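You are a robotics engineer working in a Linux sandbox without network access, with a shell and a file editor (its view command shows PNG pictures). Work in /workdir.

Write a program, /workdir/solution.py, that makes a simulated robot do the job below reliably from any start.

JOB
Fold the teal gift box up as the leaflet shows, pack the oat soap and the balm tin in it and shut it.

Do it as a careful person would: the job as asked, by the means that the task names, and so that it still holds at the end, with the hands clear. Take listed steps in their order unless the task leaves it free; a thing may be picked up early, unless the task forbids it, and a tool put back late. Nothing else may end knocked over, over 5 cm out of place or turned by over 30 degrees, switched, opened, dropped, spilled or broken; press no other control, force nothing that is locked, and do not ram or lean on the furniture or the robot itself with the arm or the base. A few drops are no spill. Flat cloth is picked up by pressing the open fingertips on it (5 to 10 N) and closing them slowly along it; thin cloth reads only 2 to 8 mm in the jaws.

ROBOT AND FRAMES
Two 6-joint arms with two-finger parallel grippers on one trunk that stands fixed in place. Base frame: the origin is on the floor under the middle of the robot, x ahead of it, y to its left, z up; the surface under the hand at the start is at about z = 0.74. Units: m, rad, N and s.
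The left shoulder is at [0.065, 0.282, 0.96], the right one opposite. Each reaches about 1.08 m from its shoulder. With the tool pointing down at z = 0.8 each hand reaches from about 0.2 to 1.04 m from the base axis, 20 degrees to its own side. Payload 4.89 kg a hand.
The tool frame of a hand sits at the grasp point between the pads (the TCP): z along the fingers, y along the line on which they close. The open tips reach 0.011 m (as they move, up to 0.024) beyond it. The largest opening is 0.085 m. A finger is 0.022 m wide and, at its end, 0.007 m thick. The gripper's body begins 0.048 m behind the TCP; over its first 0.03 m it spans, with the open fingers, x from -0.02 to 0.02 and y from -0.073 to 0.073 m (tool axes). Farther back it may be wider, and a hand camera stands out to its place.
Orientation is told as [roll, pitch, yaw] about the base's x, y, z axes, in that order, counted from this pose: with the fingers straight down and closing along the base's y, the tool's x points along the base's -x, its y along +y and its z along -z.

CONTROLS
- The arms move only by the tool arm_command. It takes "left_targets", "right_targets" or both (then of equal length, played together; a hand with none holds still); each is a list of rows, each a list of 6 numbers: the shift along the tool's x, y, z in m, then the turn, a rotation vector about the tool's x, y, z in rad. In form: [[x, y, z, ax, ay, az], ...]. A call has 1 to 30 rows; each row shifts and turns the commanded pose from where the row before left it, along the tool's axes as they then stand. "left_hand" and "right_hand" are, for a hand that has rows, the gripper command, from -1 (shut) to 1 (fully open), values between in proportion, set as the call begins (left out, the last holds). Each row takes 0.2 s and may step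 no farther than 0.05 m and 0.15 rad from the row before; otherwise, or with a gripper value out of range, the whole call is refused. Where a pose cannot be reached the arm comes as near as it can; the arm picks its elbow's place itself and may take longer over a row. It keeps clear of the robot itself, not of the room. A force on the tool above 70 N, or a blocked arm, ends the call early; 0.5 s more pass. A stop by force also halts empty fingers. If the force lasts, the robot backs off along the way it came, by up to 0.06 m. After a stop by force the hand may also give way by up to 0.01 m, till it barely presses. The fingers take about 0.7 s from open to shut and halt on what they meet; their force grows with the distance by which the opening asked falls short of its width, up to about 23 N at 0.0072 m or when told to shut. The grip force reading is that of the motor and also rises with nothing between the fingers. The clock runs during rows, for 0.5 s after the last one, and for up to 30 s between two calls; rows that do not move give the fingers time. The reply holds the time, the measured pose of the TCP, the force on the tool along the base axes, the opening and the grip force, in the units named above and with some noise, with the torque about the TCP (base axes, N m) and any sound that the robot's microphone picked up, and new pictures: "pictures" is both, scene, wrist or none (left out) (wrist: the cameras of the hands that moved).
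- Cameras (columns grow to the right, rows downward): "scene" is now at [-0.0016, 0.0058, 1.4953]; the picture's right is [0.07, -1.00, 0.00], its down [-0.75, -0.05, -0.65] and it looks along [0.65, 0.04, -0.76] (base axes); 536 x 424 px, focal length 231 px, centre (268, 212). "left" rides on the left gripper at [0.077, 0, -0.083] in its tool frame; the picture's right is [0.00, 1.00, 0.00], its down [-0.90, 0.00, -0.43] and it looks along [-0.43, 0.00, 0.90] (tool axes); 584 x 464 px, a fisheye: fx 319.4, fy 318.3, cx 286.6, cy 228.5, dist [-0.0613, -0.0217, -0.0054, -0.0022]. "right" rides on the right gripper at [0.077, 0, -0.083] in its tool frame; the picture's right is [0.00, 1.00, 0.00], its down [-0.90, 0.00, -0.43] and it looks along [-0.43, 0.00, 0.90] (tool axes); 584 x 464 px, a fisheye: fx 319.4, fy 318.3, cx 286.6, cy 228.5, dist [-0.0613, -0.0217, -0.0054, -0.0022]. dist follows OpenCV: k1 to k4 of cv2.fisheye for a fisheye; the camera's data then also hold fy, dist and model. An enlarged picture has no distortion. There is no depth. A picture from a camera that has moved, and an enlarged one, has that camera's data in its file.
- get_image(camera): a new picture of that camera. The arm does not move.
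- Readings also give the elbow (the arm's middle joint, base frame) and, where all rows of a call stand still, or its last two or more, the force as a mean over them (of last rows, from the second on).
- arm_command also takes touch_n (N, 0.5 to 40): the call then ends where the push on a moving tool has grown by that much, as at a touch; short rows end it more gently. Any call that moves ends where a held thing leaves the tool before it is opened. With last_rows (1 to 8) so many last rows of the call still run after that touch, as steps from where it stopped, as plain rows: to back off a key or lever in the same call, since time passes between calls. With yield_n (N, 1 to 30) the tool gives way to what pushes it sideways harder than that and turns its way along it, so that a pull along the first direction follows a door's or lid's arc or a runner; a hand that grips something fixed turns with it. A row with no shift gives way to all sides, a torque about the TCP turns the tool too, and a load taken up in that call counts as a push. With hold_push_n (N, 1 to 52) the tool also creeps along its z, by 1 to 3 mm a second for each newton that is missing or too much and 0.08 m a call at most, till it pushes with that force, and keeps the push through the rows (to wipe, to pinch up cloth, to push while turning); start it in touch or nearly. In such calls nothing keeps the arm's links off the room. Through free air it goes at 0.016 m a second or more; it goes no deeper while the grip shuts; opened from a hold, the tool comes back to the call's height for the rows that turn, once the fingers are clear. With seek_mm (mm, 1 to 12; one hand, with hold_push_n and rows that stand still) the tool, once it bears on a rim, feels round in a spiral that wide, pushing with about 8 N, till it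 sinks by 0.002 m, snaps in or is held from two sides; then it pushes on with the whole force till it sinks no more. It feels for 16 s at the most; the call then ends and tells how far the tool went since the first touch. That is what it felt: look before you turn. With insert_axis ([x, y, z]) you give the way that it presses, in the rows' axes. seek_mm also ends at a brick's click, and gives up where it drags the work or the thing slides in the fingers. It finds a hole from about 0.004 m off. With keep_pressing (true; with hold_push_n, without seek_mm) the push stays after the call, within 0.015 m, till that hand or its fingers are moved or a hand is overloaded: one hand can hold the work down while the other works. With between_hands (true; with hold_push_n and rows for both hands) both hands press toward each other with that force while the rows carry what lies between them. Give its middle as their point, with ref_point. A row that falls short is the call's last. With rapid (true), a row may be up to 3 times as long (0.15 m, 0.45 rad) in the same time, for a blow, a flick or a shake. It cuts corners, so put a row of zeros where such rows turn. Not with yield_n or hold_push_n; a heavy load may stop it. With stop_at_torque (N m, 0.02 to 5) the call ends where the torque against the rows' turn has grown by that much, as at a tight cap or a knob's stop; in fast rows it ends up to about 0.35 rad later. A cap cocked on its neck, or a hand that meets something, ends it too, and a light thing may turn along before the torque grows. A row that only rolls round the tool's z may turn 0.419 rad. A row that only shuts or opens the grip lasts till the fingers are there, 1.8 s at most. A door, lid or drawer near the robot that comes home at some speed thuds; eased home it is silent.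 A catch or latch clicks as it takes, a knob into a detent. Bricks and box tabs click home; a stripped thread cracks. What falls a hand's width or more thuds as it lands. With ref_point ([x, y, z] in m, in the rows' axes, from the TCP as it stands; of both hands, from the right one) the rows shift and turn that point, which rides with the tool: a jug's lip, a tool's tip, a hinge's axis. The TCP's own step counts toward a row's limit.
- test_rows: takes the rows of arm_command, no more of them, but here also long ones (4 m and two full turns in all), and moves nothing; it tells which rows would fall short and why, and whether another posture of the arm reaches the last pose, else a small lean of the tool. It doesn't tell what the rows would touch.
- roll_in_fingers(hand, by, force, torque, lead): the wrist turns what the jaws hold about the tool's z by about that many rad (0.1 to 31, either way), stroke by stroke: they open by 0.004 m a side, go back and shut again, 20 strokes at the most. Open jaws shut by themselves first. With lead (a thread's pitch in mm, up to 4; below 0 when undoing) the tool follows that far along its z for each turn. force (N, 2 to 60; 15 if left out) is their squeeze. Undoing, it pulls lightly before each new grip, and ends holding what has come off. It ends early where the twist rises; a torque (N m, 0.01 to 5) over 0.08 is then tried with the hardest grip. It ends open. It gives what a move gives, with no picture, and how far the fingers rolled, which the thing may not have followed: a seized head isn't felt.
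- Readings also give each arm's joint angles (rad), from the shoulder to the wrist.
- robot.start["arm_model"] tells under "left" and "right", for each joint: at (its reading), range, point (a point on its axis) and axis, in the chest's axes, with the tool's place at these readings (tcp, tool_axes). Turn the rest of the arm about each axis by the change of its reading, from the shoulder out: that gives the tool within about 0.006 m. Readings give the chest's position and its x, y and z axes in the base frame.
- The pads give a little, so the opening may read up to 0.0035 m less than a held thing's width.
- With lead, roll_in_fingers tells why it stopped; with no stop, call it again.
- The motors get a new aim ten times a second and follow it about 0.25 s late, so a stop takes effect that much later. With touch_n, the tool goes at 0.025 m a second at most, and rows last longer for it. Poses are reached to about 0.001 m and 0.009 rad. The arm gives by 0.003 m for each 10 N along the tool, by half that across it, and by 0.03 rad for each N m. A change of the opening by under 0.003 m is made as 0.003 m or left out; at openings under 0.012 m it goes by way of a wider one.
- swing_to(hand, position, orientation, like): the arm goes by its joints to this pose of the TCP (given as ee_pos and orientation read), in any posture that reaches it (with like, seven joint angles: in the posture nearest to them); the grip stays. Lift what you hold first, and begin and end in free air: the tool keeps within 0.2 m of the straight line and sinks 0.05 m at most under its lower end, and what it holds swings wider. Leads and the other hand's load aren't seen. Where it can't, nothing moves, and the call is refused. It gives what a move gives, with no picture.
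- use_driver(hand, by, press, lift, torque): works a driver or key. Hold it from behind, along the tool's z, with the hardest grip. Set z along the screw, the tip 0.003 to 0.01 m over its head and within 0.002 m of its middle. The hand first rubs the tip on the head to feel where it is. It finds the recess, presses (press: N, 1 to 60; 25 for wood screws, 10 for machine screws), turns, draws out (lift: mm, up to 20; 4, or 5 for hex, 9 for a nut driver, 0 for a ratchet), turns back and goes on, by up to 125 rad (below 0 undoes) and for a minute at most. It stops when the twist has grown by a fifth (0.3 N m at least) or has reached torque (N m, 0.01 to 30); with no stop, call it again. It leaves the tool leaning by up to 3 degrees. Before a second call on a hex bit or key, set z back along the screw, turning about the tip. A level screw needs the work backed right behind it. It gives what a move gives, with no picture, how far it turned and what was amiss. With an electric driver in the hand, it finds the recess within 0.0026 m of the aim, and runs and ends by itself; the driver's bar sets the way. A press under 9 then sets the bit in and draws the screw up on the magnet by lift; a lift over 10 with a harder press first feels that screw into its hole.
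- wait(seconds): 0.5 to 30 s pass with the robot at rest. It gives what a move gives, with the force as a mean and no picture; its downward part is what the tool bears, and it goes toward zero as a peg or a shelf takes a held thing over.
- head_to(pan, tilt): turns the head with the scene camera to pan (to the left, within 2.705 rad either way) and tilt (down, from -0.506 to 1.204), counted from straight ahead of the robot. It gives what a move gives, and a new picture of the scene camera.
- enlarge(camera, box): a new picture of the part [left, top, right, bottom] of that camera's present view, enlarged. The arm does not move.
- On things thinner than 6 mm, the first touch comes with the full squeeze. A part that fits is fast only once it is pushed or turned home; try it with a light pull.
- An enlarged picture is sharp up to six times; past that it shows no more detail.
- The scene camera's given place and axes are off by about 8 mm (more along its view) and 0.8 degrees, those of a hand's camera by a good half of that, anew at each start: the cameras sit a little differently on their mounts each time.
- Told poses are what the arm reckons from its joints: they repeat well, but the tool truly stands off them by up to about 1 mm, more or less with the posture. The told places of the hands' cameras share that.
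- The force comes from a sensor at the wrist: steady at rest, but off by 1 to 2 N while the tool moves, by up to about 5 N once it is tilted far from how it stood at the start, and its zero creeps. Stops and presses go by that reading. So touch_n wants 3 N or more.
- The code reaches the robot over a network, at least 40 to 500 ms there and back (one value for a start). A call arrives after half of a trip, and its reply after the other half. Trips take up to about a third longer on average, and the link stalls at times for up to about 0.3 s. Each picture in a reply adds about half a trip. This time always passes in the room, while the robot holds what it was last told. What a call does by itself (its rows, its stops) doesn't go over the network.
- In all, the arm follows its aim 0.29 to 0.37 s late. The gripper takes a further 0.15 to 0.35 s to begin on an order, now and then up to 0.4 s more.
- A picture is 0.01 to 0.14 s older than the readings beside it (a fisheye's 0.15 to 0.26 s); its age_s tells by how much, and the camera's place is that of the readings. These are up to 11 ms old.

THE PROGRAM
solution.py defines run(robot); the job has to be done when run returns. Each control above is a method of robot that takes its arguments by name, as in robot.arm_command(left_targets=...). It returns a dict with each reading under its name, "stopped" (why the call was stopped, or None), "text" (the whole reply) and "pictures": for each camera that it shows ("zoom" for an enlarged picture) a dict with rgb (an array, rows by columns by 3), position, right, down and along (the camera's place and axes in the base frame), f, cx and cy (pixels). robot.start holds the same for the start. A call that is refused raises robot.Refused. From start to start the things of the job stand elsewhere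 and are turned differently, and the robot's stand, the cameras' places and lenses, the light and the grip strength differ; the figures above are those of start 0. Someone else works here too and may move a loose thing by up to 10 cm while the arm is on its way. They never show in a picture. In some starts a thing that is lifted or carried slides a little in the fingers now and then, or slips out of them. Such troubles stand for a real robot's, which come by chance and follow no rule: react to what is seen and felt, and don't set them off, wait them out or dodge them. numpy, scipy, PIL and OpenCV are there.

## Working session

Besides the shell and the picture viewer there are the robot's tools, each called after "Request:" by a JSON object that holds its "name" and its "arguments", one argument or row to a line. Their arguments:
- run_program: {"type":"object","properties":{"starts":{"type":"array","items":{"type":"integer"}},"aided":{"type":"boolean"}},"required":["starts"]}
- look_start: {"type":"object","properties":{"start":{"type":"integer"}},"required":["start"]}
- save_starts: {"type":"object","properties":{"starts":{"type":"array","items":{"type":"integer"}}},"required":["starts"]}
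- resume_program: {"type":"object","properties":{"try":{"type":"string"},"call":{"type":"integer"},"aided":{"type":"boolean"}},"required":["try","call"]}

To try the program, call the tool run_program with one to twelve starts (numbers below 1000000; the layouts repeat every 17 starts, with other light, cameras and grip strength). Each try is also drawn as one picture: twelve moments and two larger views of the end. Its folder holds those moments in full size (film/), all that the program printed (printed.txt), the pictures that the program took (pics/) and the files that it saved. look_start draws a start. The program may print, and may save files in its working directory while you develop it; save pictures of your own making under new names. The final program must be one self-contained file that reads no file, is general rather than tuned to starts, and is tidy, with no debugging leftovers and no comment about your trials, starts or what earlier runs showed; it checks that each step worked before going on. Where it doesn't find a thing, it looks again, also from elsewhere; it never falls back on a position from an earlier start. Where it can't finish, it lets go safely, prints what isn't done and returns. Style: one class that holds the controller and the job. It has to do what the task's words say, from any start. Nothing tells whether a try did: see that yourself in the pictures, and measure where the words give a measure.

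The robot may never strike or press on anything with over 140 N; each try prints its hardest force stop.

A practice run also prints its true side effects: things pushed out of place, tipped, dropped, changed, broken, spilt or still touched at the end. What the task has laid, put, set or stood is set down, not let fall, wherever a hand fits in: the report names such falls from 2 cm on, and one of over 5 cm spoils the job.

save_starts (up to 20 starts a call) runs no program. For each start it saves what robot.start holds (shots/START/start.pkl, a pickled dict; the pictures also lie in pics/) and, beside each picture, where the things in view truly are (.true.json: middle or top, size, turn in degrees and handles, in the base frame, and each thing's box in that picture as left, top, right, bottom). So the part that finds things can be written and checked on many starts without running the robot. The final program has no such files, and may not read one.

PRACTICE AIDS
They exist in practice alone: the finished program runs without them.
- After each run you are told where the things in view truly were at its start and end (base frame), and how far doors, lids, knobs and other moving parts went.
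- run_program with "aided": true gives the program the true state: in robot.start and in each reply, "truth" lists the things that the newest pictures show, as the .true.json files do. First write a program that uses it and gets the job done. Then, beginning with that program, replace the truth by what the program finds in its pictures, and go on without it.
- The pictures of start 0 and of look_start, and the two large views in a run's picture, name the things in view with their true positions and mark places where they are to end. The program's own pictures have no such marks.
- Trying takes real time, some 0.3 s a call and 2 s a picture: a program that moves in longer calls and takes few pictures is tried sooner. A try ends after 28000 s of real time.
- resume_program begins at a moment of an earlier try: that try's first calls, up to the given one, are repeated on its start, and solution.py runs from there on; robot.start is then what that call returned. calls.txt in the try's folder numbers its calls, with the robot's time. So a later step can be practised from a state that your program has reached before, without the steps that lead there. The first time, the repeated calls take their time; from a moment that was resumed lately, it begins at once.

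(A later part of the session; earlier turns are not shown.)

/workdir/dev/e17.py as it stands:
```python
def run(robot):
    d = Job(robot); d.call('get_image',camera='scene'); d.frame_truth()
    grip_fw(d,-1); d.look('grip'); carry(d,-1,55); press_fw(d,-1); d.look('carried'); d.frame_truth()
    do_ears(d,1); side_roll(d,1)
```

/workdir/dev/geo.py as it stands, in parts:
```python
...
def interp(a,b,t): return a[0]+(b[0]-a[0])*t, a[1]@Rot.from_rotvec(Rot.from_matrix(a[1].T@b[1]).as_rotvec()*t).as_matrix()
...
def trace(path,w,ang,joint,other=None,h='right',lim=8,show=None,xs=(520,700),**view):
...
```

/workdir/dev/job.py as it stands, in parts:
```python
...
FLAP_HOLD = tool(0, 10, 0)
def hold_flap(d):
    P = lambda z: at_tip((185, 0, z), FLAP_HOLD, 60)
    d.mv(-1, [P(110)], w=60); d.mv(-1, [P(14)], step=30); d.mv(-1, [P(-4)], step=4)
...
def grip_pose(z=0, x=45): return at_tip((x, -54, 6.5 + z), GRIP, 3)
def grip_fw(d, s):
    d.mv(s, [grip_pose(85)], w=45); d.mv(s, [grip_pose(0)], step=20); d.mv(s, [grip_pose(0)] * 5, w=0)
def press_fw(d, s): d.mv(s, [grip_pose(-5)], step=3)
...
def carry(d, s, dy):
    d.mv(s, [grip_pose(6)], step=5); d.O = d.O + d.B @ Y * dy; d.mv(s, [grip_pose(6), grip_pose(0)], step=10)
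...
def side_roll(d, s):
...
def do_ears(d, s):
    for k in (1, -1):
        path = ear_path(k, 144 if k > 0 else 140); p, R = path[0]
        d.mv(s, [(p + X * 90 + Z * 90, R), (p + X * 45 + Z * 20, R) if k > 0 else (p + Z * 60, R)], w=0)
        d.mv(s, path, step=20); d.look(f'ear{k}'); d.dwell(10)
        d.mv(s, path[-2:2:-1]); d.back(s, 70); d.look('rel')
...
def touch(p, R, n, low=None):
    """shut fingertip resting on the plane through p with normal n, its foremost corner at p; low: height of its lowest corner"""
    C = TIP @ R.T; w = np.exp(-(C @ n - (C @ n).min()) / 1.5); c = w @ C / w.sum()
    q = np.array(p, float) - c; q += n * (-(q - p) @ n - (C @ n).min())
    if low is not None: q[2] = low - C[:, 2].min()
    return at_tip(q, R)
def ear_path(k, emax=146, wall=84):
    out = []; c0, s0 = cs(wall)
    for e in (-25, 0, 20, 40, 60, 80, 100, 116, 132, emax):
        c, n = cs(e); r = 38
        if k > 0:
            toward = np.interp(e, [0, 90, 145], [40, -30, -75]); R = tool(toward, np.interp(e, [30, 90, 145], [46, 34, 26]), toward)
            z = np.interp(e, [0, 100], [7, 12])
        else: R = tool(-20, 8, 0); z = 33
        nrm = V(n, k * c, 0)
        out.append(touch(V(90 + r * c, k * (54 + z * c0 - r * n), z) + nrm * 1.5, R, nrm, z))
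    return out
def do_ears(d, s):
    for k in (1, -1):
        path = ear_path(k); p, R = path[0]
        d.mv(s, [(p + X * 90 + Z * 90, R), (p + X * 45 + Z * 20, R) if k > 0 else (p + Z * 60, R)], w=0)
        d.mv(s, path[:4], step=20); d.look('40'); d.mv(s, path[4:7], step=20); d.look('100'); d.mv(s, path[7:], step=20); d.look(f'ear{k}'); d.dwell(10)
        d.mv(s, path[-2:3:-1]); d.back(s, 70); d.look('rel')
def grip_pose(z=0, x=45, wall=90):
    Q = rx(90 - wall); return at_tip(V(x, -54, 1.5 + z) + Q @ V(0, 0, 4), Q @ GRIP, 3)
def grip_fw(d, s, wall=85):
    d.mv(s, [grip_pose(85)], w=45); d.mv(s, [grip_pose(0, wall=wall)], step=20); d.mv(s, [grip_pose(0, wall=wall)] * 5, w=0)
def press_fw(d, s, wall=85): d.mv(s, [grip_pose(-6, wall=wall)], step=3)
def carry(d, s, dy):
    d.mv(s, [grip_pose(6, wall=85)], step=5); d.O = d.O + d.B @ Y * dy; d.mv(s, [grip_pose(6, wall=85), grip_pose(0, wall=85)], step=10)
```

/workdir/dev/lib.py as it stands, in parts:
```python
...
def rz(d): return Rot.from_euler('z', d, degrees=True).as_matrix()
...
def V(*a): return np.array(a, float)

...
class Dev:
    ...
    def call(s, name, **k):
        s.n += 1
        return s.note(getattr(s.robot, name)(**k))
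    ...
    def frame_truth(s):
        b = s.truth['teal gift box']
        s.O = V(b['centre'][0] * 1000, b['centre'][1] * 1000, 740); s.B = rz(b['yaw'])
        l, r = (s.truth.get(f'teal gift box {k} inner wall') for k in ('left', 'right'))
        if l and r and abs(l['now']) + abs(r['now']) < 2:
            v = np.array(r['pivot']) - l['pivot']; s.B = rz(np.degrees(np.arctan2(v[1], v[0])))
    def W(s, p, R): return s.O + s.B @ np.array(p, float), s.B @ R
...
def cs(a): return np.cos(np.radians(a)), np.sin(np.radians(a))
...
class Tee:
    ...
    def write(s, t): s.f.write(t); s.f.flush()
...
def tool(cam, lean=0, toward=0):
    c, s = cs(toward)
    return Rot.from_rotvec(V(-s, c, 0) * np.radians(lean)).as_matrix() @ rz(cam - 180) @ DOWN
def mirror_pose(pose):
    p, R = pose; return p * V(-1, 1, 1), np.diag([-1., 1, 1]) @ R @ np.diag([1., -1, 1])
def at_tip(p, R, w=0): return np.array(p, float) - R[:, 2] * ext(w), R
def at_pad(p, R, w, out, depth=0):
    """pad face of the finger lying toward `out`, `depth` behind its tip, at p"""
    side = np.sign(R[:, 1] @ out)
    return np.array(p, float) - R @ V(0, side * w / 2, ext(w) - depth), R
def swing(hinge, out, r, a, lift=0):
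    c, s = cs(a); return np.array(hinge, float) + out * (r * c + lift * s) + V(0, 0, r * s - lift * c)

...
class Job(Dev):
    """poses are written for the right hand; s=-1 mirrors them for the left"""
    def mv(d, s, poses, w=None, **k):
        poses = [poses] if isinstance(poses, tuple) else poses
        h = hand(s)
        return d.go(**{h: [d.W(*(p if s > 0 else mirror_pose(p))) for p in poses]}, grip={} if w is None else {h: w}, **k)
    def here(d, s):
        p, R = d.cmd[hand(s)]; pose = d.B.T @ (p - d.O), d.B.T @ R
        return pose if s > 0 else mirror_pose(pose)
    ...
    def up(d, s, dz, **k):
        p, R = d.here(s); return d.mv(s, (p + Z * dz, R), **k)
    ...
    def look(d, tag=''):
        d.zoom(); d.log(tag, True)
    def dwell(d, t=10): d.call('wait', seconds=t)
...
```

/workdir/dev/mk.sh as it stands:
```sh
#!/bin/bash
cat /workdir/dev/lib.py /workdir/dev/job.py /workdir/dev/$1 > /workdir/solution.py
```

Request:
{"name": "resume_program", "arguments": {
  "try": "024_start13",
  "call": 55,
  "aided": true
}}

```text
start 13: the program ran to its end; ended at 232 s after 58 calls; force stops 0; side effects: gift box is still touched; gift box front is still touched; picture: runs/031_start13/film.png
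truly, at the start (base frame, m): teal gift box middle [0.625, -0.059, 0.741], turned -86.0 degrees; oat soap middle [0.769, 0.23, 0.749], turned -104.0 degrees; teal gift box inside top [0.629, -0.059, 0.743], turned -86.0 degrees; balm tin middle [0.658, -0.347, 0.749], turned -82.0 degrees; teal gift box left inner wall middle [0.61, 0.134, 0.741], turned to 0.0 degrees (shut 90.0, open 0.0); teal gift box right inner wall middle [0.64, -0.253, 0.741], turned to 0.0 degrees (shut 90.0, open 0.0); teal gift box left wall top middle [0.612, 0.1, 0.741], turned to 0.0 degrees (shut 90.0, open 0.0); teal gift box right wall top middle [0.637, -0.219, 0.741], turned to 0.0 degrees (shut 90.0, open 0.0); teal gift box left outer wall middle [0.615, 0.065, 0.741], turned to -0.0 degrees (shut 90.0, open 0.0); teal gift box left back ear middle [0.7, 0.061, 0.741], turned to 0.0 degrees (shut 90.0, open 0.0); teal gift box right outer wall middle [0.634, -0.184, 0.741], turned to -0.0 degrees (shut 90.0, open 0.0); teal gift box right front ear middle [0.55, -0.179, 0.741], turned to -0.0 degrees (shut 90.0, open 0.0); teal gift box left front ear middle [0.532, 0.048, 0.741], turned to -0.0 degrees (shut 90.0, open 0.0); teal gift box right back ear middle [0.717, -0.166, 0.741], turned to 0.0 degrees (shut 90.0, open 0.0); teal gift box left lid wing middle [0.786, 0.059, 0.741], turned to 0.0 degrees (shut 90.0, open 0.0); teal gift box right lid wing middle [0.802, -0.151, 0.741], turned to 0.0 degrees (shut 90.0, open 0.0)
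truly, at the end (base frame, m): teal gift box middle [0.574, -0.001, 0.742], turned -102.0 degrees; oat soap middle [0.769, 0.23, 0.749], turned -104.0 degrees; teal gift box inside top [0.578, -0.002, 0.743], turned -102.0 degrees; balm tin middle [0.658, -0.347, 0.749], turned -82.0 degrees; teal gift box front wall middle [0.52, 0.01, 0.773], turned to 88.0 degrees (shut 90.0, open 0.0); teal gift box left front ear middle [0.54, 0.122, 0.771], turned to -6.1 degrees (shut 90.0, open 0.0); teal gift box left outer wall middle [0.599, 0.121, 0.742], turned to 0.8 degrees (shut 90.0, open 0.0); teal gift box right lid wing middle [0.646, -0.123, 0.85], turned to 1.4 degrees (shut 90.0, open 0.0); teal gift box right front ear middle [0.525, -0.083, 0.772], turned to 89.0 degrees (shut 90.0, open 0.0); teal gift box left wall top middle [0.606, 0.156, 0.742], turned to 1.2 degrees (shut 90.0, open 0.0); teal gift box right back ear middle [0.612, -0.125, 0.771], turned to 7.9 degrees (shut 90.0, open 0.0); teal gift box back wall middle [0.638, -0.014, 0.771], turned to 67.8 degrees (shut 90.0, open 0.0); teal gift box left back ear middle [0.661, 0.097, 0.769], turned to -0.9 degrees (shut 90.0, open 0.0); teal gift box right outer wall middle [0.549, -0.124, 0.742], turned to -0.0 degrees (shut 90.0, open 0.0); teal gift box lid middle [0.667, -0.02, 0.849], turned to 2.8 degrees (shut 90.0, open 0.0); teal gift box right wall top middle [0.542, -0.158, 0.743], turned to 18.3 degrees (shut 90.0, open 0.0)
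truly, parts that move: teal gift box left inner wall turns from 90 (shut) to 0 (open) degrees: 0 at the start, 0 to 1 on the way, 1 at the end; teal gift box right inner wall turns from 90 (shut) to 0 (open) degrees: 0 at the start, -0.6 to 9.2 on the way, -0.6 at the end; teal gift box left wall top turns from 90 (shut) to 0 (open) degrees: 0 at the start, -0.2 to 2.2 on the way, 1.2 at the end; teal gift box right wall top turns from 90 (shut) to 0 (open) degrees: 0 at the start, 0 to 18.3 on the way, 18.3 at the end; teal gift box left outer wall turns from 90 (shut) to 0 (open) degrees: -0 at the start, -0 to 2.5 on the way, 0.8 at the end; teal gift box left back ear turns from 90 (shut) to 0 (open) degrees: 0 at the start, -0.9 to 0 on the way, -0.9 at the end; teal gift box right outer wall turns from 90 (shut) to 0 (open) degrees: -0 at the start, -0 to 4 on the way, -0 at the end; teal gift box right front ear turns from 90 (shut) to 0 (open) degrees: -0 at the start, -9.1 to 172 on the way, 89 at the end
[5] grip: L(-51,-57,29) F(2,1,-0) w3   BW=80 FW=85 LFE=-6 lid=3 RFE=-6 |(0,0,2) y-92 t0
[9] carried: L(-51,-56,29) F(2,-2,15) w3   BW=79 FW=85 LFE=-6 lid=3 RFE=-6 |(-0,0,2) y-92 t0
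[12] 40: R(142,43,34) F(-1,1,1) w0   BW=80 FW=85 LFE=-6 RBE=6 RFE=-6 |(-2,2,2) y-91 t0
[14] 100: R(107,10,39) F(-0,2,2) w0   BW=80 FW=85 LFE=-6 RBE=6 RFE=-9 |(-2,2,2) y-91 t0
[16] ear1: R(71,15,39) F(-2,-0,1) w0   BW=79 FW=85 LFE=-6 lid=3 RBE=6 RFE=-7 |(-2,1,2) y-92 t0
[20] rel: R(179,22,89) F(-2,1,1) w0   BW=79 FW=85 LFE=-6 RBE=6 RFE=-7 |(-1,1,2) y-92 t0
[23] 40: R(129,-47,58) F(-1,-2,0) w0   BW=79 FW=85 LFE=-6 RBE=6 RFE=9 |(-1,1,2) y-92 t0
[25] 100: R(102,-15,59) F(2,1,0) w0   BW=79 FW=85 LFE=-6 RBE=6 RFE=116 |(-3,3,2) y-91 t0
[27] ear-1: R(72,-25,59) F(1,2,0) w0   BW=79 FW=85 LFE=-6 lid=3 RBE=6 RFE=172 |(-2,2,2) y-92 t0
[31] rel: R(132,-35,128) F(-1,1,0) w0   BW=79 FW=85 LFE=-6 RBE=6 RFE=103 |(-1,2,2) y-92 t0
[34] tilt: L(-54,-56,36) F(3,2,0) w3   BW=79 FW=86 LFE=-6 lid=3 RFE=103 |(-1,1,15) y-102 t6
[37] under: L(-51,-55,28) F(1,-3,16) w3   BW=75 FW=88 LFE=-6 RBE=7 RFE=103 RIW=9 ROW=4 RWT=10 |(-1,-0,2) y-102 t0
[39] A: R(174,-4,108) F(-1,0,2) w0   BW=68 FW=88 LFE=-6 RBE=8 RFE=103 RWT=18 |(-1,1,2) y-101 t0
[41] B0: R(131,-4,100) F(-2,0,2) w50   BW=68 FW=88 LFE=-6 RBE=8 RFE=103 RWT=18 |(-1,1,2) y-101 t0
[43] B1: R(107,-4,93) F(-2,-0,2) w50   BW=68 FW=88 LFE=-6 RBE=8 RFE=103 RWT=18 |(-1,1,2) y-101 t0
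[45] B2: R(84,-4,82) F(-1,0,2) w50   BW=68 FW=88 LFE=-6 lid=3 RBE=8 RFE=103 RWT=18 |(-1,1,2) y-101 t0
[47] B3: R(75,-4,69) F(-1,0,1) w50   BW=68 FW=88 LFE=-6 lid=3 RBE=8 RFE=103 RWT=18 |(-1,1,2) y-102 t0
[49] B4: R(71,-4,54) F(-1,0,0) w50   BW=68 FW=88 LFE=-6 lid=3 RBE=8 RFE=103 RWT=18 |(-1,1,2) y-102 t0
[51] w36: R(78,-3,53) F(-1,0,1) w36   BW=68 FW=88 LFE=-6 RBE=8 RFE=103 RWT=18 |(-1,1,2) y-102 t0
[53] w22: R(84,-4,54) F(-1,0,-0) w22   BW=68 FW=88 LFE=-6 RBE=8 RFE=103 RWT=18 |(-1,1,2) y-102 t0
[55] w0: R(90,-3,55) F(-1,1,2) w3   BW=68 FW=88 LFE=-6 RBE=8 RFE=89 RWT=18 |(-1,1,1) y-102 t0
[58] up: R(90,-4,135) F(-1,0,0) w40   BW=68 FW=88 LFE=-6 lid=3 RBE=8 RFE=89 RWT=18 |(-1,1,2) y-102 t0
```

```bash
cd /workdir/dev; python3 - <<'EOF'
s=open('lib.py').read()
a=s.index("        l, r = (s.truth.get"); b=s.index("    def W(s")
s=s[:a]+"""        P = [(t['axis'], t['name']) for t in (s.truth[n] for n in s.seen) if t['name'].endswith(('outer wall', 'inner wall', 'wall top'))]
        l, r = (f'teal gift box {k} inner wall' for k in ('left', 'right'))
        if l in s.seen and r in s.seen and abs(s.truth[l]['now']) + abs(s.truth[r]['now']) < 2:
            v = np.array(s.truth[r]['pivot']) - s.truth[l]['pivot']; s.B = rz(np.degrees(np.arctan2(v[1], v[0])))
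"""+s[b:]
s=s.replace("        P = [(t['axis'], t['name']) for t in (s.truth[n] for n in s.seen) if t['name'].endswith(('outer wall', 'inner wall', 'wall top'))]\n","")
open('lib.py','w').write(s)
EOF
sed -i "s/d.look('carried'); d.frame_truth()/d.look('carried')/" e17.py; ./mk.sh e17.py
```

```text
(no output)
```

Request:
{"name": "resume_program", "arguments": {
  "try": "024_start13",
  "call": 55,
  "aided": true
}}

```text
start 13: the program ran to its end; ended at 231 s after 58 calls; force stops 0; side effects: gift box is still touched; gift box front is still touched; picture: runs/032_start13/film.png
truly, at the start (base frame, m): teal gift box middle [0.625, -0.059, 0.741], turned -86.0 degrees; oat soap middle [0.769, 0.23, 0.749], turned -104.0 degrees; teal gift box inside top [0.629, -0.059, 0.743], turned -86.0 degrees; balm tin middle [0.658, -0.347, 0.749], turned -82.0 degrees; teal gift box left inner wall middle [0.61, 0.134, 0.741], turned to 0.0 degrees (shut 90.0, open 0.0); teal gift box right inner wall middle [0.64, -0.253, 0.741], turned to 0.0 degrees (shut 90.0, open 0.0); teal gift box left wall top middle [0.612, 0.1, 0.741], turned to 0.0 degrees (shut 90.0, open 0.0); teal gift box right wall top middle [0.637, -0.219, 0.741], turned to 0.0 degrees (shut 90.0, open 0.0); teal gift box left outer wall middle [0.615, 0.065, 0.741], turned to -0.0 degrees (shut 90.0, open 0.0); teal gift box left back ear middle [0.7, 0.061, 0.741], turned to 0.0 degrees (shut 90.0, open 0.0); teal gift box right outer wall middle [0.634, -0.184, 0.741], turned to -0.0 degrees (shut 90.0, open 0.0); teal gift box right front ear middle [0.55, -0.179, 0.741], turned to -0.0 degrees (shut 90.0, open 0.0); teal gift box left front ear middle [0.532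, 0.048, 0.741], turned to -0.0 degrees (shut 90.0, open 0.0); teal gift box right back ear middle [0.717, -0.166, 0.741], turned to 0.0 degrees (shut 90.0, open 0.0); teal gift box left lid wing middle [0.786, 0.059, 0.741], turned to 0.0 degrees (shut 90.0, open 0.0); teal gift box right lid wing middle [0.802, -0.151, 0.741], turned to 0.0 degrees (shut 90.0, open 0.0)
truly, at the end (base frame, m): teal gift box middle [0.574, -0.004, 0.742], turned -92.0 degrees; oat soap middle [0.769, 0.23, 0.749], turned -104.0 degrees; teal gift box inside top [0.578, -0.004, 0.743], turned -92.0 degrees; balm tin middle [0.658, -0.347, 0.749], turned -82.0 degrees; teal gift box front wall middle [0.519, -0.001, 0.773], turned to 87.8 degrees (shut 90.0, open 0.0); teal gift box left front ear middle [0.521, 0.112, 0.771], turned to -6.1 degrees (shut 90.0, open 0.0); teal gift box right inner wall middle [0.57, -0.109, 0.812], turned to 65.9 degrees (shut 90.0, open 0.0); teal gift box right lid wing middle [0.643, -0.112, 0.855], turned to 1.4 degrees (shut 90.0, open 0.0); teal gift box right wall top middle [0.568, -0.136, 0.794], turned to 35.6 degrees (shut 90.0, open 0.0); teal gift box left outer wall middle [0.579, 0.121, 0.742], turned to 0.8 degrees (shut 90.0, open 0.0); teal gift box right front ear middle [0.539, -0.093, 0.773], turned to 87.6 degrees (shut 90.0, open 0.0); teal gift box right back ear middle [0.607, -0.098, 0.776], turned to 83.3 degrees (shut 90.0, open 0.0); teal gift box right outer wall middle [0.569, -0.117, 0.766], turned to 51.4 degrees (shut 90.0, open 0.0); teal gift box lid middle [0.648, -0.007, 0.855], turned to 3.2 degrees (shut 90.0, open 0.0); teal gift box left wall top middle [0.58, 0.156, 0.742], turned to 1.2 degrees (shut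 90.0, open 0.0); teal gift box back wall middle [0.634, -0.006, 0.773], turned to 78.4 degrees (shut 90.0, open 0.0)
truly, parts that move: teal gift box left inner wall turns from 90 (shut) to 0 (open) degrees: 0 at the start, 0 to 1.2 on the way, 1.1 at the end; teal gift box right inner wall turns from 90 (shut) to 0 (open) degrees: 0 at the start, 0 to 122.2 on the way, 65.9 at the end; teal gift box left wall top turns from 90 (shut) to 0 (open) degrees: 0 at the start, -0.2 to 1.8 on the way, 1.2 at the end; teal gift box right wall top turns from 90 (shut) to 0 (open) degrees: 0 at the start, 0 to 69.4 on the way, 35.6 at the end; teal gift box left outer wall turns from 90 (shut) to 0 (open) degrees: -0 at the start, -0 to 2.5 on the way, 0.8 at the end; teal gift box left back ear turns from 90 (shut) to 0 (open) degrees: 0 at the start, -0.9 to 0 on the way, -0.9 at the end; teal gift box right outer wall turns from 90 (shut) to 0 (open) degrees: -0 at the start, -0 to 90.4 on the way, 51.4 at the end; teal gift box right front ear turns from 90 (shut) to 0 (open) degrees: -0 at the start, -6.1 to 147.5 on the way, 87.6 at the end
[5] grip: L(-51,-57,29) F(2,1,-0) w3   BW=80 FW=85 LFE=-6 lid=3 RFE=-6 |(0,0,2) y-92 t0
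[9] carried: L(-51,-56,29) F(2,-2,15) w3   BW=79 FW=85 LFE=-6 lid=3 RFE=-6 |(-0,0,2) y-92 t0
[12] 40: R(142,44,34) F(-0,2,2) w0   BW=88 FW=86 LFE=-6 RBE=36 RFE=-6 |(1,0,2) y-92 t1
[14] 100: R(107,9,39) F(0,1,1) w0   BW=85 FW=85 LFE=-6 RBE=98 RFE=-6 |(1,0,2) y-92 t0
[16] ear1: R(72,14,38) F(-1,-0,1) w0   BW=78 FW=85 LFE=-6 lid=3 RBE=140 RFE=-6 |(1,0,2) y-92 t0
[20] rel: R(179,23,89) F(-2,1,0) w0   BW=77 FW=85 LFE=-6 RBE=83 RFE=-6 |(1,0,2) y-92 t0
[23] 40: R(129,-47,59) F(-0,-1,1) w0   BW=77 FW=85 LFE=-6 RBE=83 RFE=35 |(-0,1,2) y-92 t0
[25] 100: R(100,-15,59) F(0,0,1) w0   BW=77 FW=85 LFE=-6 RBE=83 RFE=100 |(-0,1,2) y-92 t0
[27] ear-1: R(73,-25,59) F(0,1,-0) w0   BW=77 FW=85 LFE=-6 RBE=83 RFE=147 |(-0,1,2) y-92 t0
[31] rel: R(133,-35,128) F(-0,1,0) w0   BW=77 FW=85 LFE=-6 RBE=83 RFE=88 |(-0,1,2) y-92 t0
[34] tilt: L(-54,-56,36) F(2,2,-1) w3   BW=77 FW=86 LFE=-6 lid=3 RFE=88 |(-1,-0,14) y-92 t5
[37] under: L(-51,-55,29) F(0,-3,15) w3   BW=77 FW=88 LFE=-6 RBE=83 RFE=88 RIW=5 ROW=9 RWT=5 |(-0,0,2) y-92 t0
[39] A: R(174,-4,108) F(-1,0,0) w0   BW=77 FW=88 LFE=-6 RBE=83 RFE=88 RIW=7 ROW=54 RWT=8 |(-0,0,2) y-92 t0
[41] B0: R(132,-4,100) F(-1,0,1) w50   BW=77 FW=88 LFE=-6 RBE=88 RFE=89 RIW=5 ROW=85 RWT=6 |(-0,0,2) y-92 t0
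[43] B1: R(108,-4,93) F(1,1,2) w50   BW=77 FW=88 LFE=-6 RBE=90 RFE=90 RIW=13 ROW=90 RWT=19 |(-0,0,2) y-92 t0
[45] B2: R(85,-3,83) F(1,0,3) w50   BW=77 FW=88 LFE=-6 lid=3 RBE=95 RFE=90 RIW=14 ROW=90 RWT=62 |(-0,1,1) y-92 t0
[47] B3: R(76,-4,69) F(-1,1,3) w50   BW=77 FW=88 LFE=-6 lid=3 RBE=98 RFE=90 RIW=39 ROW=90 RWT=69 |(-0,1,1) y-92 t0
[49] B4: R(71,-3,55) F(-2,1,4) w50   BW=77 FW=88 LFE=-6 lid=3 RBE=95 RFE=90 RIW=64 ROW=90 RWT=65 |(-0,1,1) y-92 t0
[51] w36: R(77,-4,53) F(-1,-0,2) w38   BW=77 FW=88 LFE=-6 lid=3 RBE=90 RFE=89 RIW=81 ROW=89 RWT=62 |(-0,1,2) y-92 t0
[53] w22: R(85,-4,54) F(-4,-1,1) w23   BW=77 FW=88 LFE=-6 lid=3 RBE=89 RFE=89 RIW=102 ROW=89 RWT=56 |(-0,1,1) y-92 t0
[55] w0: R(92,-4,54) F(-2,1,1) w9   BW=78 FW=88 LFE=-6 RBE=90 RFE=90 RIW=122 ROW=90 RWT=57 |(2,1,2) y-92 t0
[58] up: R(91,-4,134) F(-0,0,0) w40   BW=78 FW=88 LFE=-6 lid=3 RBE=83 RFE=88 RIW=66 ROW=51 RWT=36 |(2,1,2) y-92 t0
```

```bash
cd /workdir/dev; cat > e18.py <<'EOF'
def run(robot):
    d = Job(robot); d.call('get_image',camera='scene'); d.frame_truth(); d.last=['right']
    d.cmd['left']=d.W(*mirror_pose(grip_pose(-6,wall=88)))
    for i in range(4):
        d.up(1,-4,step=2); d.look('down')
    d.mv(1, [d.here(1)] * 4, w=40); d.look('open')
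EOF
./mk.sh e18.py
```

```text
(no output)
```

Request:
{"name": "resume_program", "arguments": {
  "try": "032_start13",
  "call": 109,
  "aided": true
}}

```text
start 13: the program ran to its end; ended at 238 s after 11 calls; force stops 0; side effects: gift box is still touched; gift box front is still touched; gift box right inner is still touched; picture: runs/033_start13/film.png
truly, at the start (base frame, m): teal gift box middle [0.625, -0.059, 0.741], turned -86.0 degrees; oat soap middle [0.769, 0.23, 0.749], turned -104.0 degrees; teal gift box inside top [0.629, -0.059, 0.743], turned -86.0 degrees; balm tin middle [0.658, -0.347, 0.749], turned -82.0 degrees; teal gift box left inner wall middle [0.61, 0.134, 0.741], turned to 0.0 degrees (shut 90.0, open 0.0); teal gift box right inner wall middle [0.64, -0.253, 0.741], turned to 0.0 degrees (shut 90.0, open 0.0); teal gift box left wall top middle [0.612, 0.1, 0.741], turned to 0.0 degrees (shut 90.0, open 0.0); teal gift box right wall top middle [0.637, -0.219, 0.741], turned to 0.0 degrees (shut 90.0, open 0.0); teal gift box left outer wall middle [0.615, 0.065, 0.741], turned to -0.0 degrees (shut 90.0, open 0.0); teal gift box left back ear middle [0.7, 0.061, 0.741], turned to 0.0 degrees (shut 90.0, open 0.0); teal gift box right outer wall middle [0.634, -0.184, 0.741], turned to -0.0 degrees (shut 90.0, open 0.0); teal gift box right front ear middle [0.55, -0.179, 0.741], turned to -0.0 degrees (shut 90.0, open 0.0); teal gift box left front ear middle [0.532, 0.048, 0.741], turned to -0.0 degrees (shut 90.0, open 0.0); teal gift box right back ear middle [0.717, -0.166, 0.741], turned to 0.0 degrees (shut 90.0, open 0.0); teal gift box left lid wing middle [0.786, 0.059, 0.741],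 turned to 0.0 degrees (shut 90.0, open 0.0); teal gift box right lid wing middle [0.802, -0.151, 0.741], turned to 0.0 degrees (shut 90.0, open 0.0)
truly, at the end (base frame, m): teal gift box middle [0.574, -0.003, 0.741], turned -92.0 degrees; oat soap middle [0.769, 0.23, 0.749], turned -104.0 degrees; teal gift box inside top [0.578, -0.004, 0.743], turned -92.0 degrees; balm tin middle [0.658, -0.347, 0.749], turned -82.0 degrees; teal gift box right wall top middle [0.57, -0.095, 0.807], turned to 52.5 degrees (shut 90.0, open 0.0); teal gift box right inner wall middle [0.571, -0.079, 0.781], turned to 102.3 degrees (shut 90.0, open 0.0); teal gift box right outer wall middle [0.57, -0.097, 0.773], turned to 88.7 degrees (shut 90.0, open 0.0); teal gift box right front ear middle [0.539, -0.092, 0.773], turned to 89.4 degrees (shut 90.0, open 0.0); teal gift box right back ear middle [0.606, -0.095, 0.775], turned to 89.2 degrees (shut 90.0, open 0.0); teal gift box front wall middle [0.519, -0.001, 0.773], turned to 87.8 degrees (shut 90.0, open 0.0); teal gift box left front ear middle [0.521, 0.112, 0.771], turned to -6.1 degrees (shut 90.0, open 0.0); teal gift box left outer wall middle [0.579, 0.122, 0.742], turned to 0.8 degrees (shut 90.0, open 0.0); teal gift box right lid wing middle [0.64, -0.111, 0.856], turned to 1.4 degrees (shut 90.0, open 0.0); teal gift box back wall middle [0.633, -0.006, 0.773], turned to 80.1 degrees (shut 90.0, open 0.0); teal gift box left wall top middle [0.58, 0.156, 0.742], turned to 1.2 degrees (shut 90.0, open 0.0); teal gift box left back ear middle [0.638, 0.108, 0.771], turned to -0.9 degrees (shut 90.0, open 0.0)
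truly, parts that move: teal gift box left inner wall turns from 90 (shut) to 0 (open) degrees: 0 at the start, 0 to 1.2 on the way, 1.1 at the end; teal gift box right inner wall turns from 90 (shut) to 0 (open) degrees: 0 at the start, 0 to 122.2 on the way, 102.3 at the end; teal gift box left wall top turns from 90 (shut) to 0 (open) degrees: 0 at the start, -0.2 to 1.8 on the way, 1.2 at the end; teal gift box right wall top turns from 90 (shut) to 0 (open) degrees: 0 at the start, 0 to 69.4 on the way, 52.5 at the end; teal gift box left outer wall turns from 90 (shut) to 0 (open) degrees: -0 at the start, -0 to 2.5 on the way, 0.8 at the end; teal gift box left back ear turns from 90 (shut) to 0 (open) degrees: 0 at the start, -0.9 to 0 on the way, -0.9 at the end; teal gift box right outer wall turns from 90 (shut) to 0 (open) degrees: -0 at the start, -0 to 90.4 on the way, 88.7 at the end; teal gift box right front ear turns from 90 (shut) to 0 (open) degrees: -0 at the start, -6.1 to 147.5 on the way, 89.4 at the end
[3] down: R(90,-5,54) F(3,-2,9) w9   BW=79 FW=88 LFE=-6 RBE=90 RFE=90 RIW=122 ROW=90 RWT=57 |(0,0,1) y-92 t0
[5] down: R(90,-5,54) F(4,-4,20) w9   BW=79 FW=88 LFE=-6 RBE=90 RFE=90 RIW=122 ROW=90 RWT=58 |(0,0,1) y-92 t0
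[7] down: R(90,-5,54) F(6,-6,30) w9   BW=80 FW=88 LFE=-6 RBE=90 RFE=90 RIW=121 ROW=90 RWT=58 |(0,0,1) y-92 t0
OFF 16 ["right joints allow a turn about the tool's z of: [2.618, -3.316]"]
[9] down: R(90,-5,54) F(6,-8,36) w9   BW=80 FW=88 LFE=-6 RBE=90 RFE=90 RIW=120 ROW=90 RWT=60 |(-1,-0,1) y-92 t0
[11] open: R(90,-5,54) F(-2,1,1) w40   BW=80 FW=88 LFE=-6 RBE=89 RFE=89 RIW=102 ROW=89 RWT=52 |(-1,-0,1) y-92 t0
```

```bash
cd /workdir/dev; cat >> job.py <<'EOF'
def bw3_path(peak=157):
    out = []
    for a in (55, 70, 85, 100, 115, 130, 142, peak):
        c, n = cs(a); lean = np.interp(a, [70, 150], [56, 12]); R = tool(np.interp(a, [70, 150], [20, 0]), lean, 50)
        out.append(touch(swing((10, 54, 1.5), Y, 50, a, 1.5), R, V(0, n, -c)))
    return out
def do_bw3(d, peak=157):
    hold_flap(d); path = bw3_path(peak); p, R = path[0]
    d.mv(1, [(p + V(170, 50, 120), R), (p + V(60, 50, 50), R)], w=0)
    d.mv(1, path, step=20); d.look('bw3'); d.dwell(); d.look('dwelt')
    d.mv(1, path[-2::-1]); d.mv(1, [(p + V(60, 50, 50), R), (p + V(200, 50, 120), R)]); d.look('bw rel')
    d.up(-1, 130); d.frame_truth()
EOF
sed -i 's/z = np.interp(e, \[0, 100\], \[7, 12\])/z = np.interp(e, [0, 100, 146], [9, 11, 8])/' job.py
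cat > t1.py <<'EOF'
from geo import *
exec(open('job.py').read())
M=mirror_pose
import geo
_n=geo.near
geo.near=lambda *a:' '.join(t for t in _n(*a).split() if not(t.startswith('l.') and (':FW' in t or ':LIW' in t)))
hf=(M(at_tip((185,0,5),FLAP_HOLD,60)),60)
trace(bw3_path(),0,{'BW':70,'FW':85},'BW',hf,lim=10,xs=(460,650))
EOF
python3 t1.py | cut -c1-200
cat > e19.py <<'EOF'
def run(robot):
    d = Job(robot); d.call('get_image',camera='scene'); d.frame_truth()
    do_bw3(d)
    grip_fw(d,-1); carry(d,-1,55); press_fw(d,-1); d.look('carried')
    do_ears(d,1); side_roll(d,1)
EOF
./mk.sh e19.py
```

```text
0 70 r.coup+:lid=0 r.coup+:RLW=2  q7=-2.0
1 76 r.pad+:BW=6 r.back+:BW=5 r.knuck+:lid=7 r.coup+:lid=0 r.coup+:RLW=2  q7=-2.0
2 86 r.pad+:BW=2 r.back+:BW=1 r.back+:lid=6 r.knuck+:lid=5 r.coup+:lid=-0 r.coup+:RLW=2 r.pad-:BW=8  q7=-1.8
3 100 r.pad+:BW=0 r.pad+:lid=8 r.back+:BW=0 r.back+:lid=4 r.knuck+:lid=9 r.pad-:BW=6  q7=-1.6
4 115 r.pad+:BW=0 r.pad+:lid=8 r.back+:BW=1 r.back+:lid=4 r.pad-:BW=5  q7=-1.5
5 130 r.pad+:BW=-0 r.pad+:lid=10 r.back+:BW=3 r.back+:lid=5 r.pad-:BW=4  q7=-1.3
6 142 r.pad+:BW=-0 r.back+:BW=4 r.back+:lid=6 r.pad-:BW=3  q7=-1.2
7 157 r.pad+:BW=0 r.back+:BW=6 r.back+:lid=7 r.pad-:BW=2  q7=-1.1
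```

```bash
cd /workdir/dev; python3 - <<'EOF'
s=open('job.py').read()
s=s.replace("for a in (55, 70, 85, 100, 115, 130, 142, peak):","for a in (62, 74, 86, 100, 115, 130, 142, peak):").replace("R = tool(np.interp(a, [70, 150], [20, 0]), lean, 50)","R = tool(np.interp(a, [70, 150], [62, 0]), lean, 62)").replace("np.interp(a, [70, 150], [56, 12])","np.interp(a, [75, 150], [58, 12])")
open('job.py','w').write(s)
EOF
python3 t1.py | cut -c1-200; ./mk.sh e19.py
```

```text
0 70 r.pad+:BW=7 r.pad-:BW=10  UNREACH650:205 q7=-2.7
1 74 r.pad+:BW=0 r.pad+:lid=8 r.back+:BW=3 r.back+:lid=10 r.pad-:BW=3  UNREACH650:166 q7=-2.6
2 86 r.pad+:BW=-0 r.pad+:lid=9 r.back+:BW=3 r.back+:lid=9 r.pad-:BW=4  UNREACH650:156 q7=-2.4
3 100 r.pad+:BW=-0 r.back+:BW=2 r.back+:lid=9 r.pad-:BW=4  UNREACH650:213 q7=-2.1
4 115 r.pad+:BW=0 r.pad+:lid=10 r.back+:BW=2 r.back+:lid=7 r.pad-:BW=4  UNREACH650:271 q7=-1.8
5 130 r.pad+:BW=-0 r.pad+:lid=9 r.back+:BW=3 r.back+:lid=4 r.pad-:BW=4  UNREACH650:328 q7=-1.5
6 142 r.pad+:BW=-0 r.back+:BW=4 r.back+:lid=6 r.pad-:BW=3  UNREACH650:373 q7=-1.3
7 157 r.pad+:BW=-0 r.back+:BW=6 r.back+:lid=7 r.pad-:BW=2  UNREACH650:402 q7=-1.1
```

Request:
{"name": "resume_program", "arguments": {
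  "try": "024_start13",
  "call": 55,
  "aided": true
}}

```text
start 13: the program ran to its end; ended at 265 s after 69 calls; force stops 0; side effects: gift box is still touched; gift box front is still touched; picture: runs/034_start13/film.png
truly, at the start (base frame, m): teal gift box middle [0.625, -0.059, 0.741], turned -86.0 degrees; oat soap middle [0.769, 0.23, 0.749], turned -104.0 degrees; teal gift box inside top [0.629, -0.059, 0.743], turned -86.0 degrees; balm tin middle [0.658, -0.347, 0.749], turned -82.0 degrees; teal gift box left inner wall middle [0.61, 0.134, 0.741], turned to 0.0 degrees (shut 90.0, open 0.0); teal gift box right inner wall middle [0.64, -0.253, 0.741], turned to 0.0 degrees (shut 90.0, open 0.0); teal gift box left wall top middle [0.612, 0.1, 0.741], turned to 0.0 degrees (shut 90.0, open 0.0); teal gift box right wall top middle [0.637, -0.219, 0.741], turned to 0.0 degrees (shut 90.0, open 0.0); teal gift box left outer wall middle [0.615, 0.065, 0.741], turned to -0.0 degrees (shut 90.0, open 0.0); teal gift box left back ear middle [0.7, 0.061, 0.741], turned to 0.0 degrees (shut 90.0, open 0.0); teal gift box right outer wall middle [0.634, -0.184, 0.741], turned to -0.0 degrees (shut 90.0, open 0.0); teal gift box right front ear middle [0.55, -0.179, 0.741], turned to -0.0 degrees (shut 90.0, open 0.0); teal gift box left front ear middle [0.532, 0.048, 0.741], turned to -0.0 degrees (shut 90.0, open 0.0); teal gift box right back ear middle [0.717, -0.166, 0.741], turned to 0.0 degrees (shut 90.0, open 0.0); teal gift box left lid wing middle [0.786, 0.059, 0.741], turned to 0.0 degrees (shut 90.0, open 0.0); teal gift box right lid wing middle [0.802, -0.151, 0.741], turned to 0.0 degrees (shut 90.0,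 open 0.0)
truly, at the end (base frame, m): teal gift box middle [0.569, -0.003, 0.742], turned -93.0 degrees; teal gift box inside top [0.573, -0.003, 0.743], turned -93.0 degrees; balm tin middle [0.658, -0.347, 0.749], turned -82.0 degrees; teal gift box front wall middle [0.514, 0.0, 0.773], turned to 87.8 degrees (shut 90.0, open 0.0); teal gift box left front ear middle [0.518, 0.114, 0.771], turned to -6.1 degrees (shut 90.0, open 0.0); teal gift box right wall top middle [0.564, -0.093, 0.806], turned to 72.0 degrees (shut 90.0, open 0.0); teal gift box right lid wing middle [0.63, -0.112, 0.856], turned to 1.4 degrees (shut 90.0, open 0.0); teal gift box left outer wall middle [0.576, 0.122, 0.742], turned to 0.7 degrees (shut 90.0, open 0.0); teal gift box right inner wall middle [0.564, -0.089, 0.776], turned to 107.1 degrees (shut 90.0, open 0.0); teal gift box right outer wall middle [0.564, -0.096, 0.773], turned to 89.8 degrees (shut 90.0, open 0.0); teal gift box right front ear middle [0.533, -0.091, 0.772], turned to 89.5 degrees (shut 90.0, open 0.0); teal gift box right back ear middle [0.599, -0.095, 0.775], turned to 89.5 degrees (shut 90.0, open 0.0); teal gift box lid middle [0.636, -0.007, 0.856], turned to 2.8 degrees (shut 90.0, open 0.0); teal gift box back wall middle [0.627, -0.006, 0.773], turned to 82.3 degrees (shut 90.0, open 0.0); teal gift box left wall top middle [0.578, 0.157, 0.742], turned to 0.5 degrees (shut 90.0, open 0.0); teal gift box left back ear middle [0.637, 0.107, 0.771], turned to -9.8 degrees (shut 90.0, open 0.0)
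truly, parts that move: teal gift box left inner wall turns from 90 (shut) to 0 (open) degrees: 0 at the start, 0 to 0.3 on the way, 0.3 at the end; teal gift box right inner wall turns from 90 (shut) to 0 (open) degrees: 0 at the start, 0 to 108 on the way, 107.1 at the end; teal gift box left wall top turns from 90 (shut) to 0 (open) degrees: 0 at the start, -0.2 to 0.5 on the way, 0.5 at the end; teal gift box right wall top turns from 90 (shut) to 0 (open) degrees: 0 at the start, 0 to 76.5 on the way, 72 at the end; teal gift box left outer wall turns from 90 (shut) to 0 (open) degrees: -0 at the start, -0 to 4.7 on the way, 0.7 at the end; teal gift box left back ear turns from 90 (shut) to 0 (open) degrees: 0 at the start, -23.3 to 0 on the way, -9.8 at the end; teal gift box right outer wall turns from 90 (shut) to 0 (open) degrees: -0 at the start, -0 to 90.4 on the way, 89.8 at the end; teal gift box right front ear turns from 90 (shut) to 0 (open) degrees: -0 at the start, -6.1 to 146.3 on the way, 89.5 at the end
RBE=-8 |(0,-4,1) y-93 t0
[9] dwelt: R(7,21,51) F(2,5,10) w0   BW=146 FW=85 LBE=-23 LFE=-6 lid=3 RBE=-23 |(0,-4,1) y-93 t0
[12] bw rel: R(215,155,168) F(-1,-0,1) w0   BW=87 FW=85 LBE=-10 LFE=-6 lid=3 RBE=-10 |(0,-4,2) y-93 t0
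[20] carried: L(-51,-57,29) F(1,-3,15) w3   BW=85 FW=85 LBE=-10 LFE=-6 lid=3 RBE=-10 RFE=-6 |(-1,-1,2) y-93 t0
[23] 40: R(142,43,36) F(-1,2,1) w0   BW=92 FW=86 LBE=-10 LFE=-6 RBE=34 RFE=-6 |(0,-1,2) y-93 t1
[25] 100: R(107,9,38) F(-0,1,2) w0   BW=90 FW=85 LBE=-10 LFE=-6 RBE=98 RFE=-6 |(0,-1,2) y-93 t0
[27] ear1: R(71,13,35) F(-1,-1,1) w0   BW=85 FW=85 LFE=-6 lid=3 RBE=143 RFE=-6 |(-1,0,2) y-93 t0
[31] rel: R(179,22,89) F(-2,1,2) w0   BW=81 FW=85 LBE=-10 LFE=-6 RBE=85 RFE=-6 |(-1,0,2) y-93 t0
[34] 40: R(129,-47,59) F(0,-2,0) w0   BW=81 FW=85 LBE=-10 LFE=-6 RBE=85 RFE=36 |(-1,1,2) y-92 t0
[36] 100: R(101,-16,59) F(1,0,2) w0   BW=81 FW=85 LBE=-10 LFE=-6 RBE=85 RFE=99 |(-1,1,2) y-92 t0
[38] ear-1: R(73,-25,59) F(1,1,1) w0   BW=81 FW=85 LBE=-10 LFE=-6 lid=3 RBE=85 RFE=146 |(-1,1,2) y-92 t0
[42] rel: R(132,-34,128) F(-1,0,1) w0   BW=81 FW=85 LBE=-10 LFE=-6 RBE=85 RFE=87 |(-1,1,2) y-93 t0
[45] tilt: L(-54,-56,36) F(3,2,-1) w3   BW=81 FW=84 LBE=-10 LFE=-6 LOW=5 lid=3 RFE=87 |(-1,0,13) y-93 t6
[48] under: L(-51,-55,29) F(1,-3,14) w3   BW=81 FW=88 LBE=-10 LFE=-6 RBE=85 RFE=87 RIW=5 ROW=9 RWT=5 |(-1,0,2) y-93 t0
[50] A: R(173,-4,108) F(-1,1,2) w0   BW=81 FW=88 LBE=-10 LFE=-6 RBE=85 RFE=87 RIW=7 ROW=54 RWT=8 |(-1,0,2) y-93 t0
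[52] B0: R(131,-4,100) F(-0,0,1) w50   BW=81 FW=88 LBE=-10 LFE=-6 RBE=88 RFE=89 RIW=5 ROW=85 RWT=6 |(-1,0,2) y-93 t0
[54] B1: R(108,-4,94) F(1,1,3) w50   BW=81 FW=88 LFE=-6 lid=3 RBE=90 RFE=90 RIW=13 ROW=90 RWT=18 |(-1,0,2) y-93 t0
[56] B2: R(85,-4,82) F(1,-1,3) w50   BW=81 FW=88 LFE=-6 lid=3 RBE=90 RFE=90 RIW=13 ROW=90 RWT=63 |(-1,0,1) y-93 t0
[58] B3: R(75,-4,70) F(-0,1,4) w50   BW=82 FW=88 LFE=-6 lid=3 RBE=90 RFE=90 RIW=38 ROW=90 RWT=69 |(-1,0,1) y-93 t0
[60] B4: R(71,-4,55) F(-1,0,3) w50   BW=82 FW=88 LFE=-6 lid=3 RBE=90 RFE=90 RIW=56 ROW=90 RWT=72 |(-1,0,1) y-93 t0
[62] w36: R(77,-4,54) F(-3,-0,2) w36   BW=82 FW=88 LFE=-6 lid=3 RBE=89 RFE=89 RIW=66 ROW=89 RWT=76 |(-1,0,1) y-93 t0
[64] w22: R(84,-4,54) F(-2,1,1) w23   BW=82 FW=88 LFE=-6 lid=3 RBE=89 RFE=89 RIW=83 ROW=89 RWT=76 |(-1,0,2) y-93 t0
[66] w0: R(91,-4,55) F(-2,-0,1) w9   BW=82 FW=88 LFE=-6 lid=3 RBE=90 RFE=90 RIW=108 ROW=90 RWT=72 |(0,0,2) y-93 t0
[69] up: R(90,-4,134) F(-0,0,0) w40   BW=82 FW=88 LFE=-6 lid=3 RBE=90 RFE=90 RIW=107 ROW=90 RWT=72 |(0,0,2) y-93 t0
```

```bash
cd /workdir/dev
cat > e20.py <<'EOF'
def run(robot):
    d = Job(robot); d.call('get_image',camera='scene'); d.frame_truth(); d.last=['right']
    d.cmd['left']=d.W(*mirror_pose(grip_pose(-6,wall=88)))
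    r=d.mv(1, [at_pad((95.3, -3, 30), tool(-90), 10, X)] * 4, w=0); print({k:v for k,v in r.items() if not k.startswith(('left','right','truth','chest','text'))}); print([l for l in r['text'].split('\n') if not l.startswith(('left','right','chest'))][:6])
    d.mv(1, [d.here(1)] * 4, w=30); d.up(1,50); d.look('up')
    d.mv(1,[at_tip((90,10,80),tool(-90))]*3,w=0)
    for z in (66,63,60):
        d.mv(1,at_tip((90,10,z),tool(-90)),step=3); d.look(f'z{z}')
    d.dwell(8); d.up(1,30); d.look('rel')
    R=tool(0,20,30)
    d.mv(1,[at_tip((200,20,120),R),at_tip((200,110,120),R),at_tip((70,105,100),R)]); d.look('behind')
    for y in (75,65,58):
        d.mv(1,at_tip((70,y,100),R),step=4); d.look(f'y{y}')
    d.mv(1,[at_tip((70,105,100),R),at_tip((200,110,120),R)]); d.look('rel')
EOF
./mk.sh e20.py; sed -n '117,121p' ../runs/034_start13/calls.txt
```

```text
117 255.5 s enlarge
118 258.0 s arm_command
119 258.3 s enlarge
120 260.1 s arm_command
121 260.4 s enlarge
```

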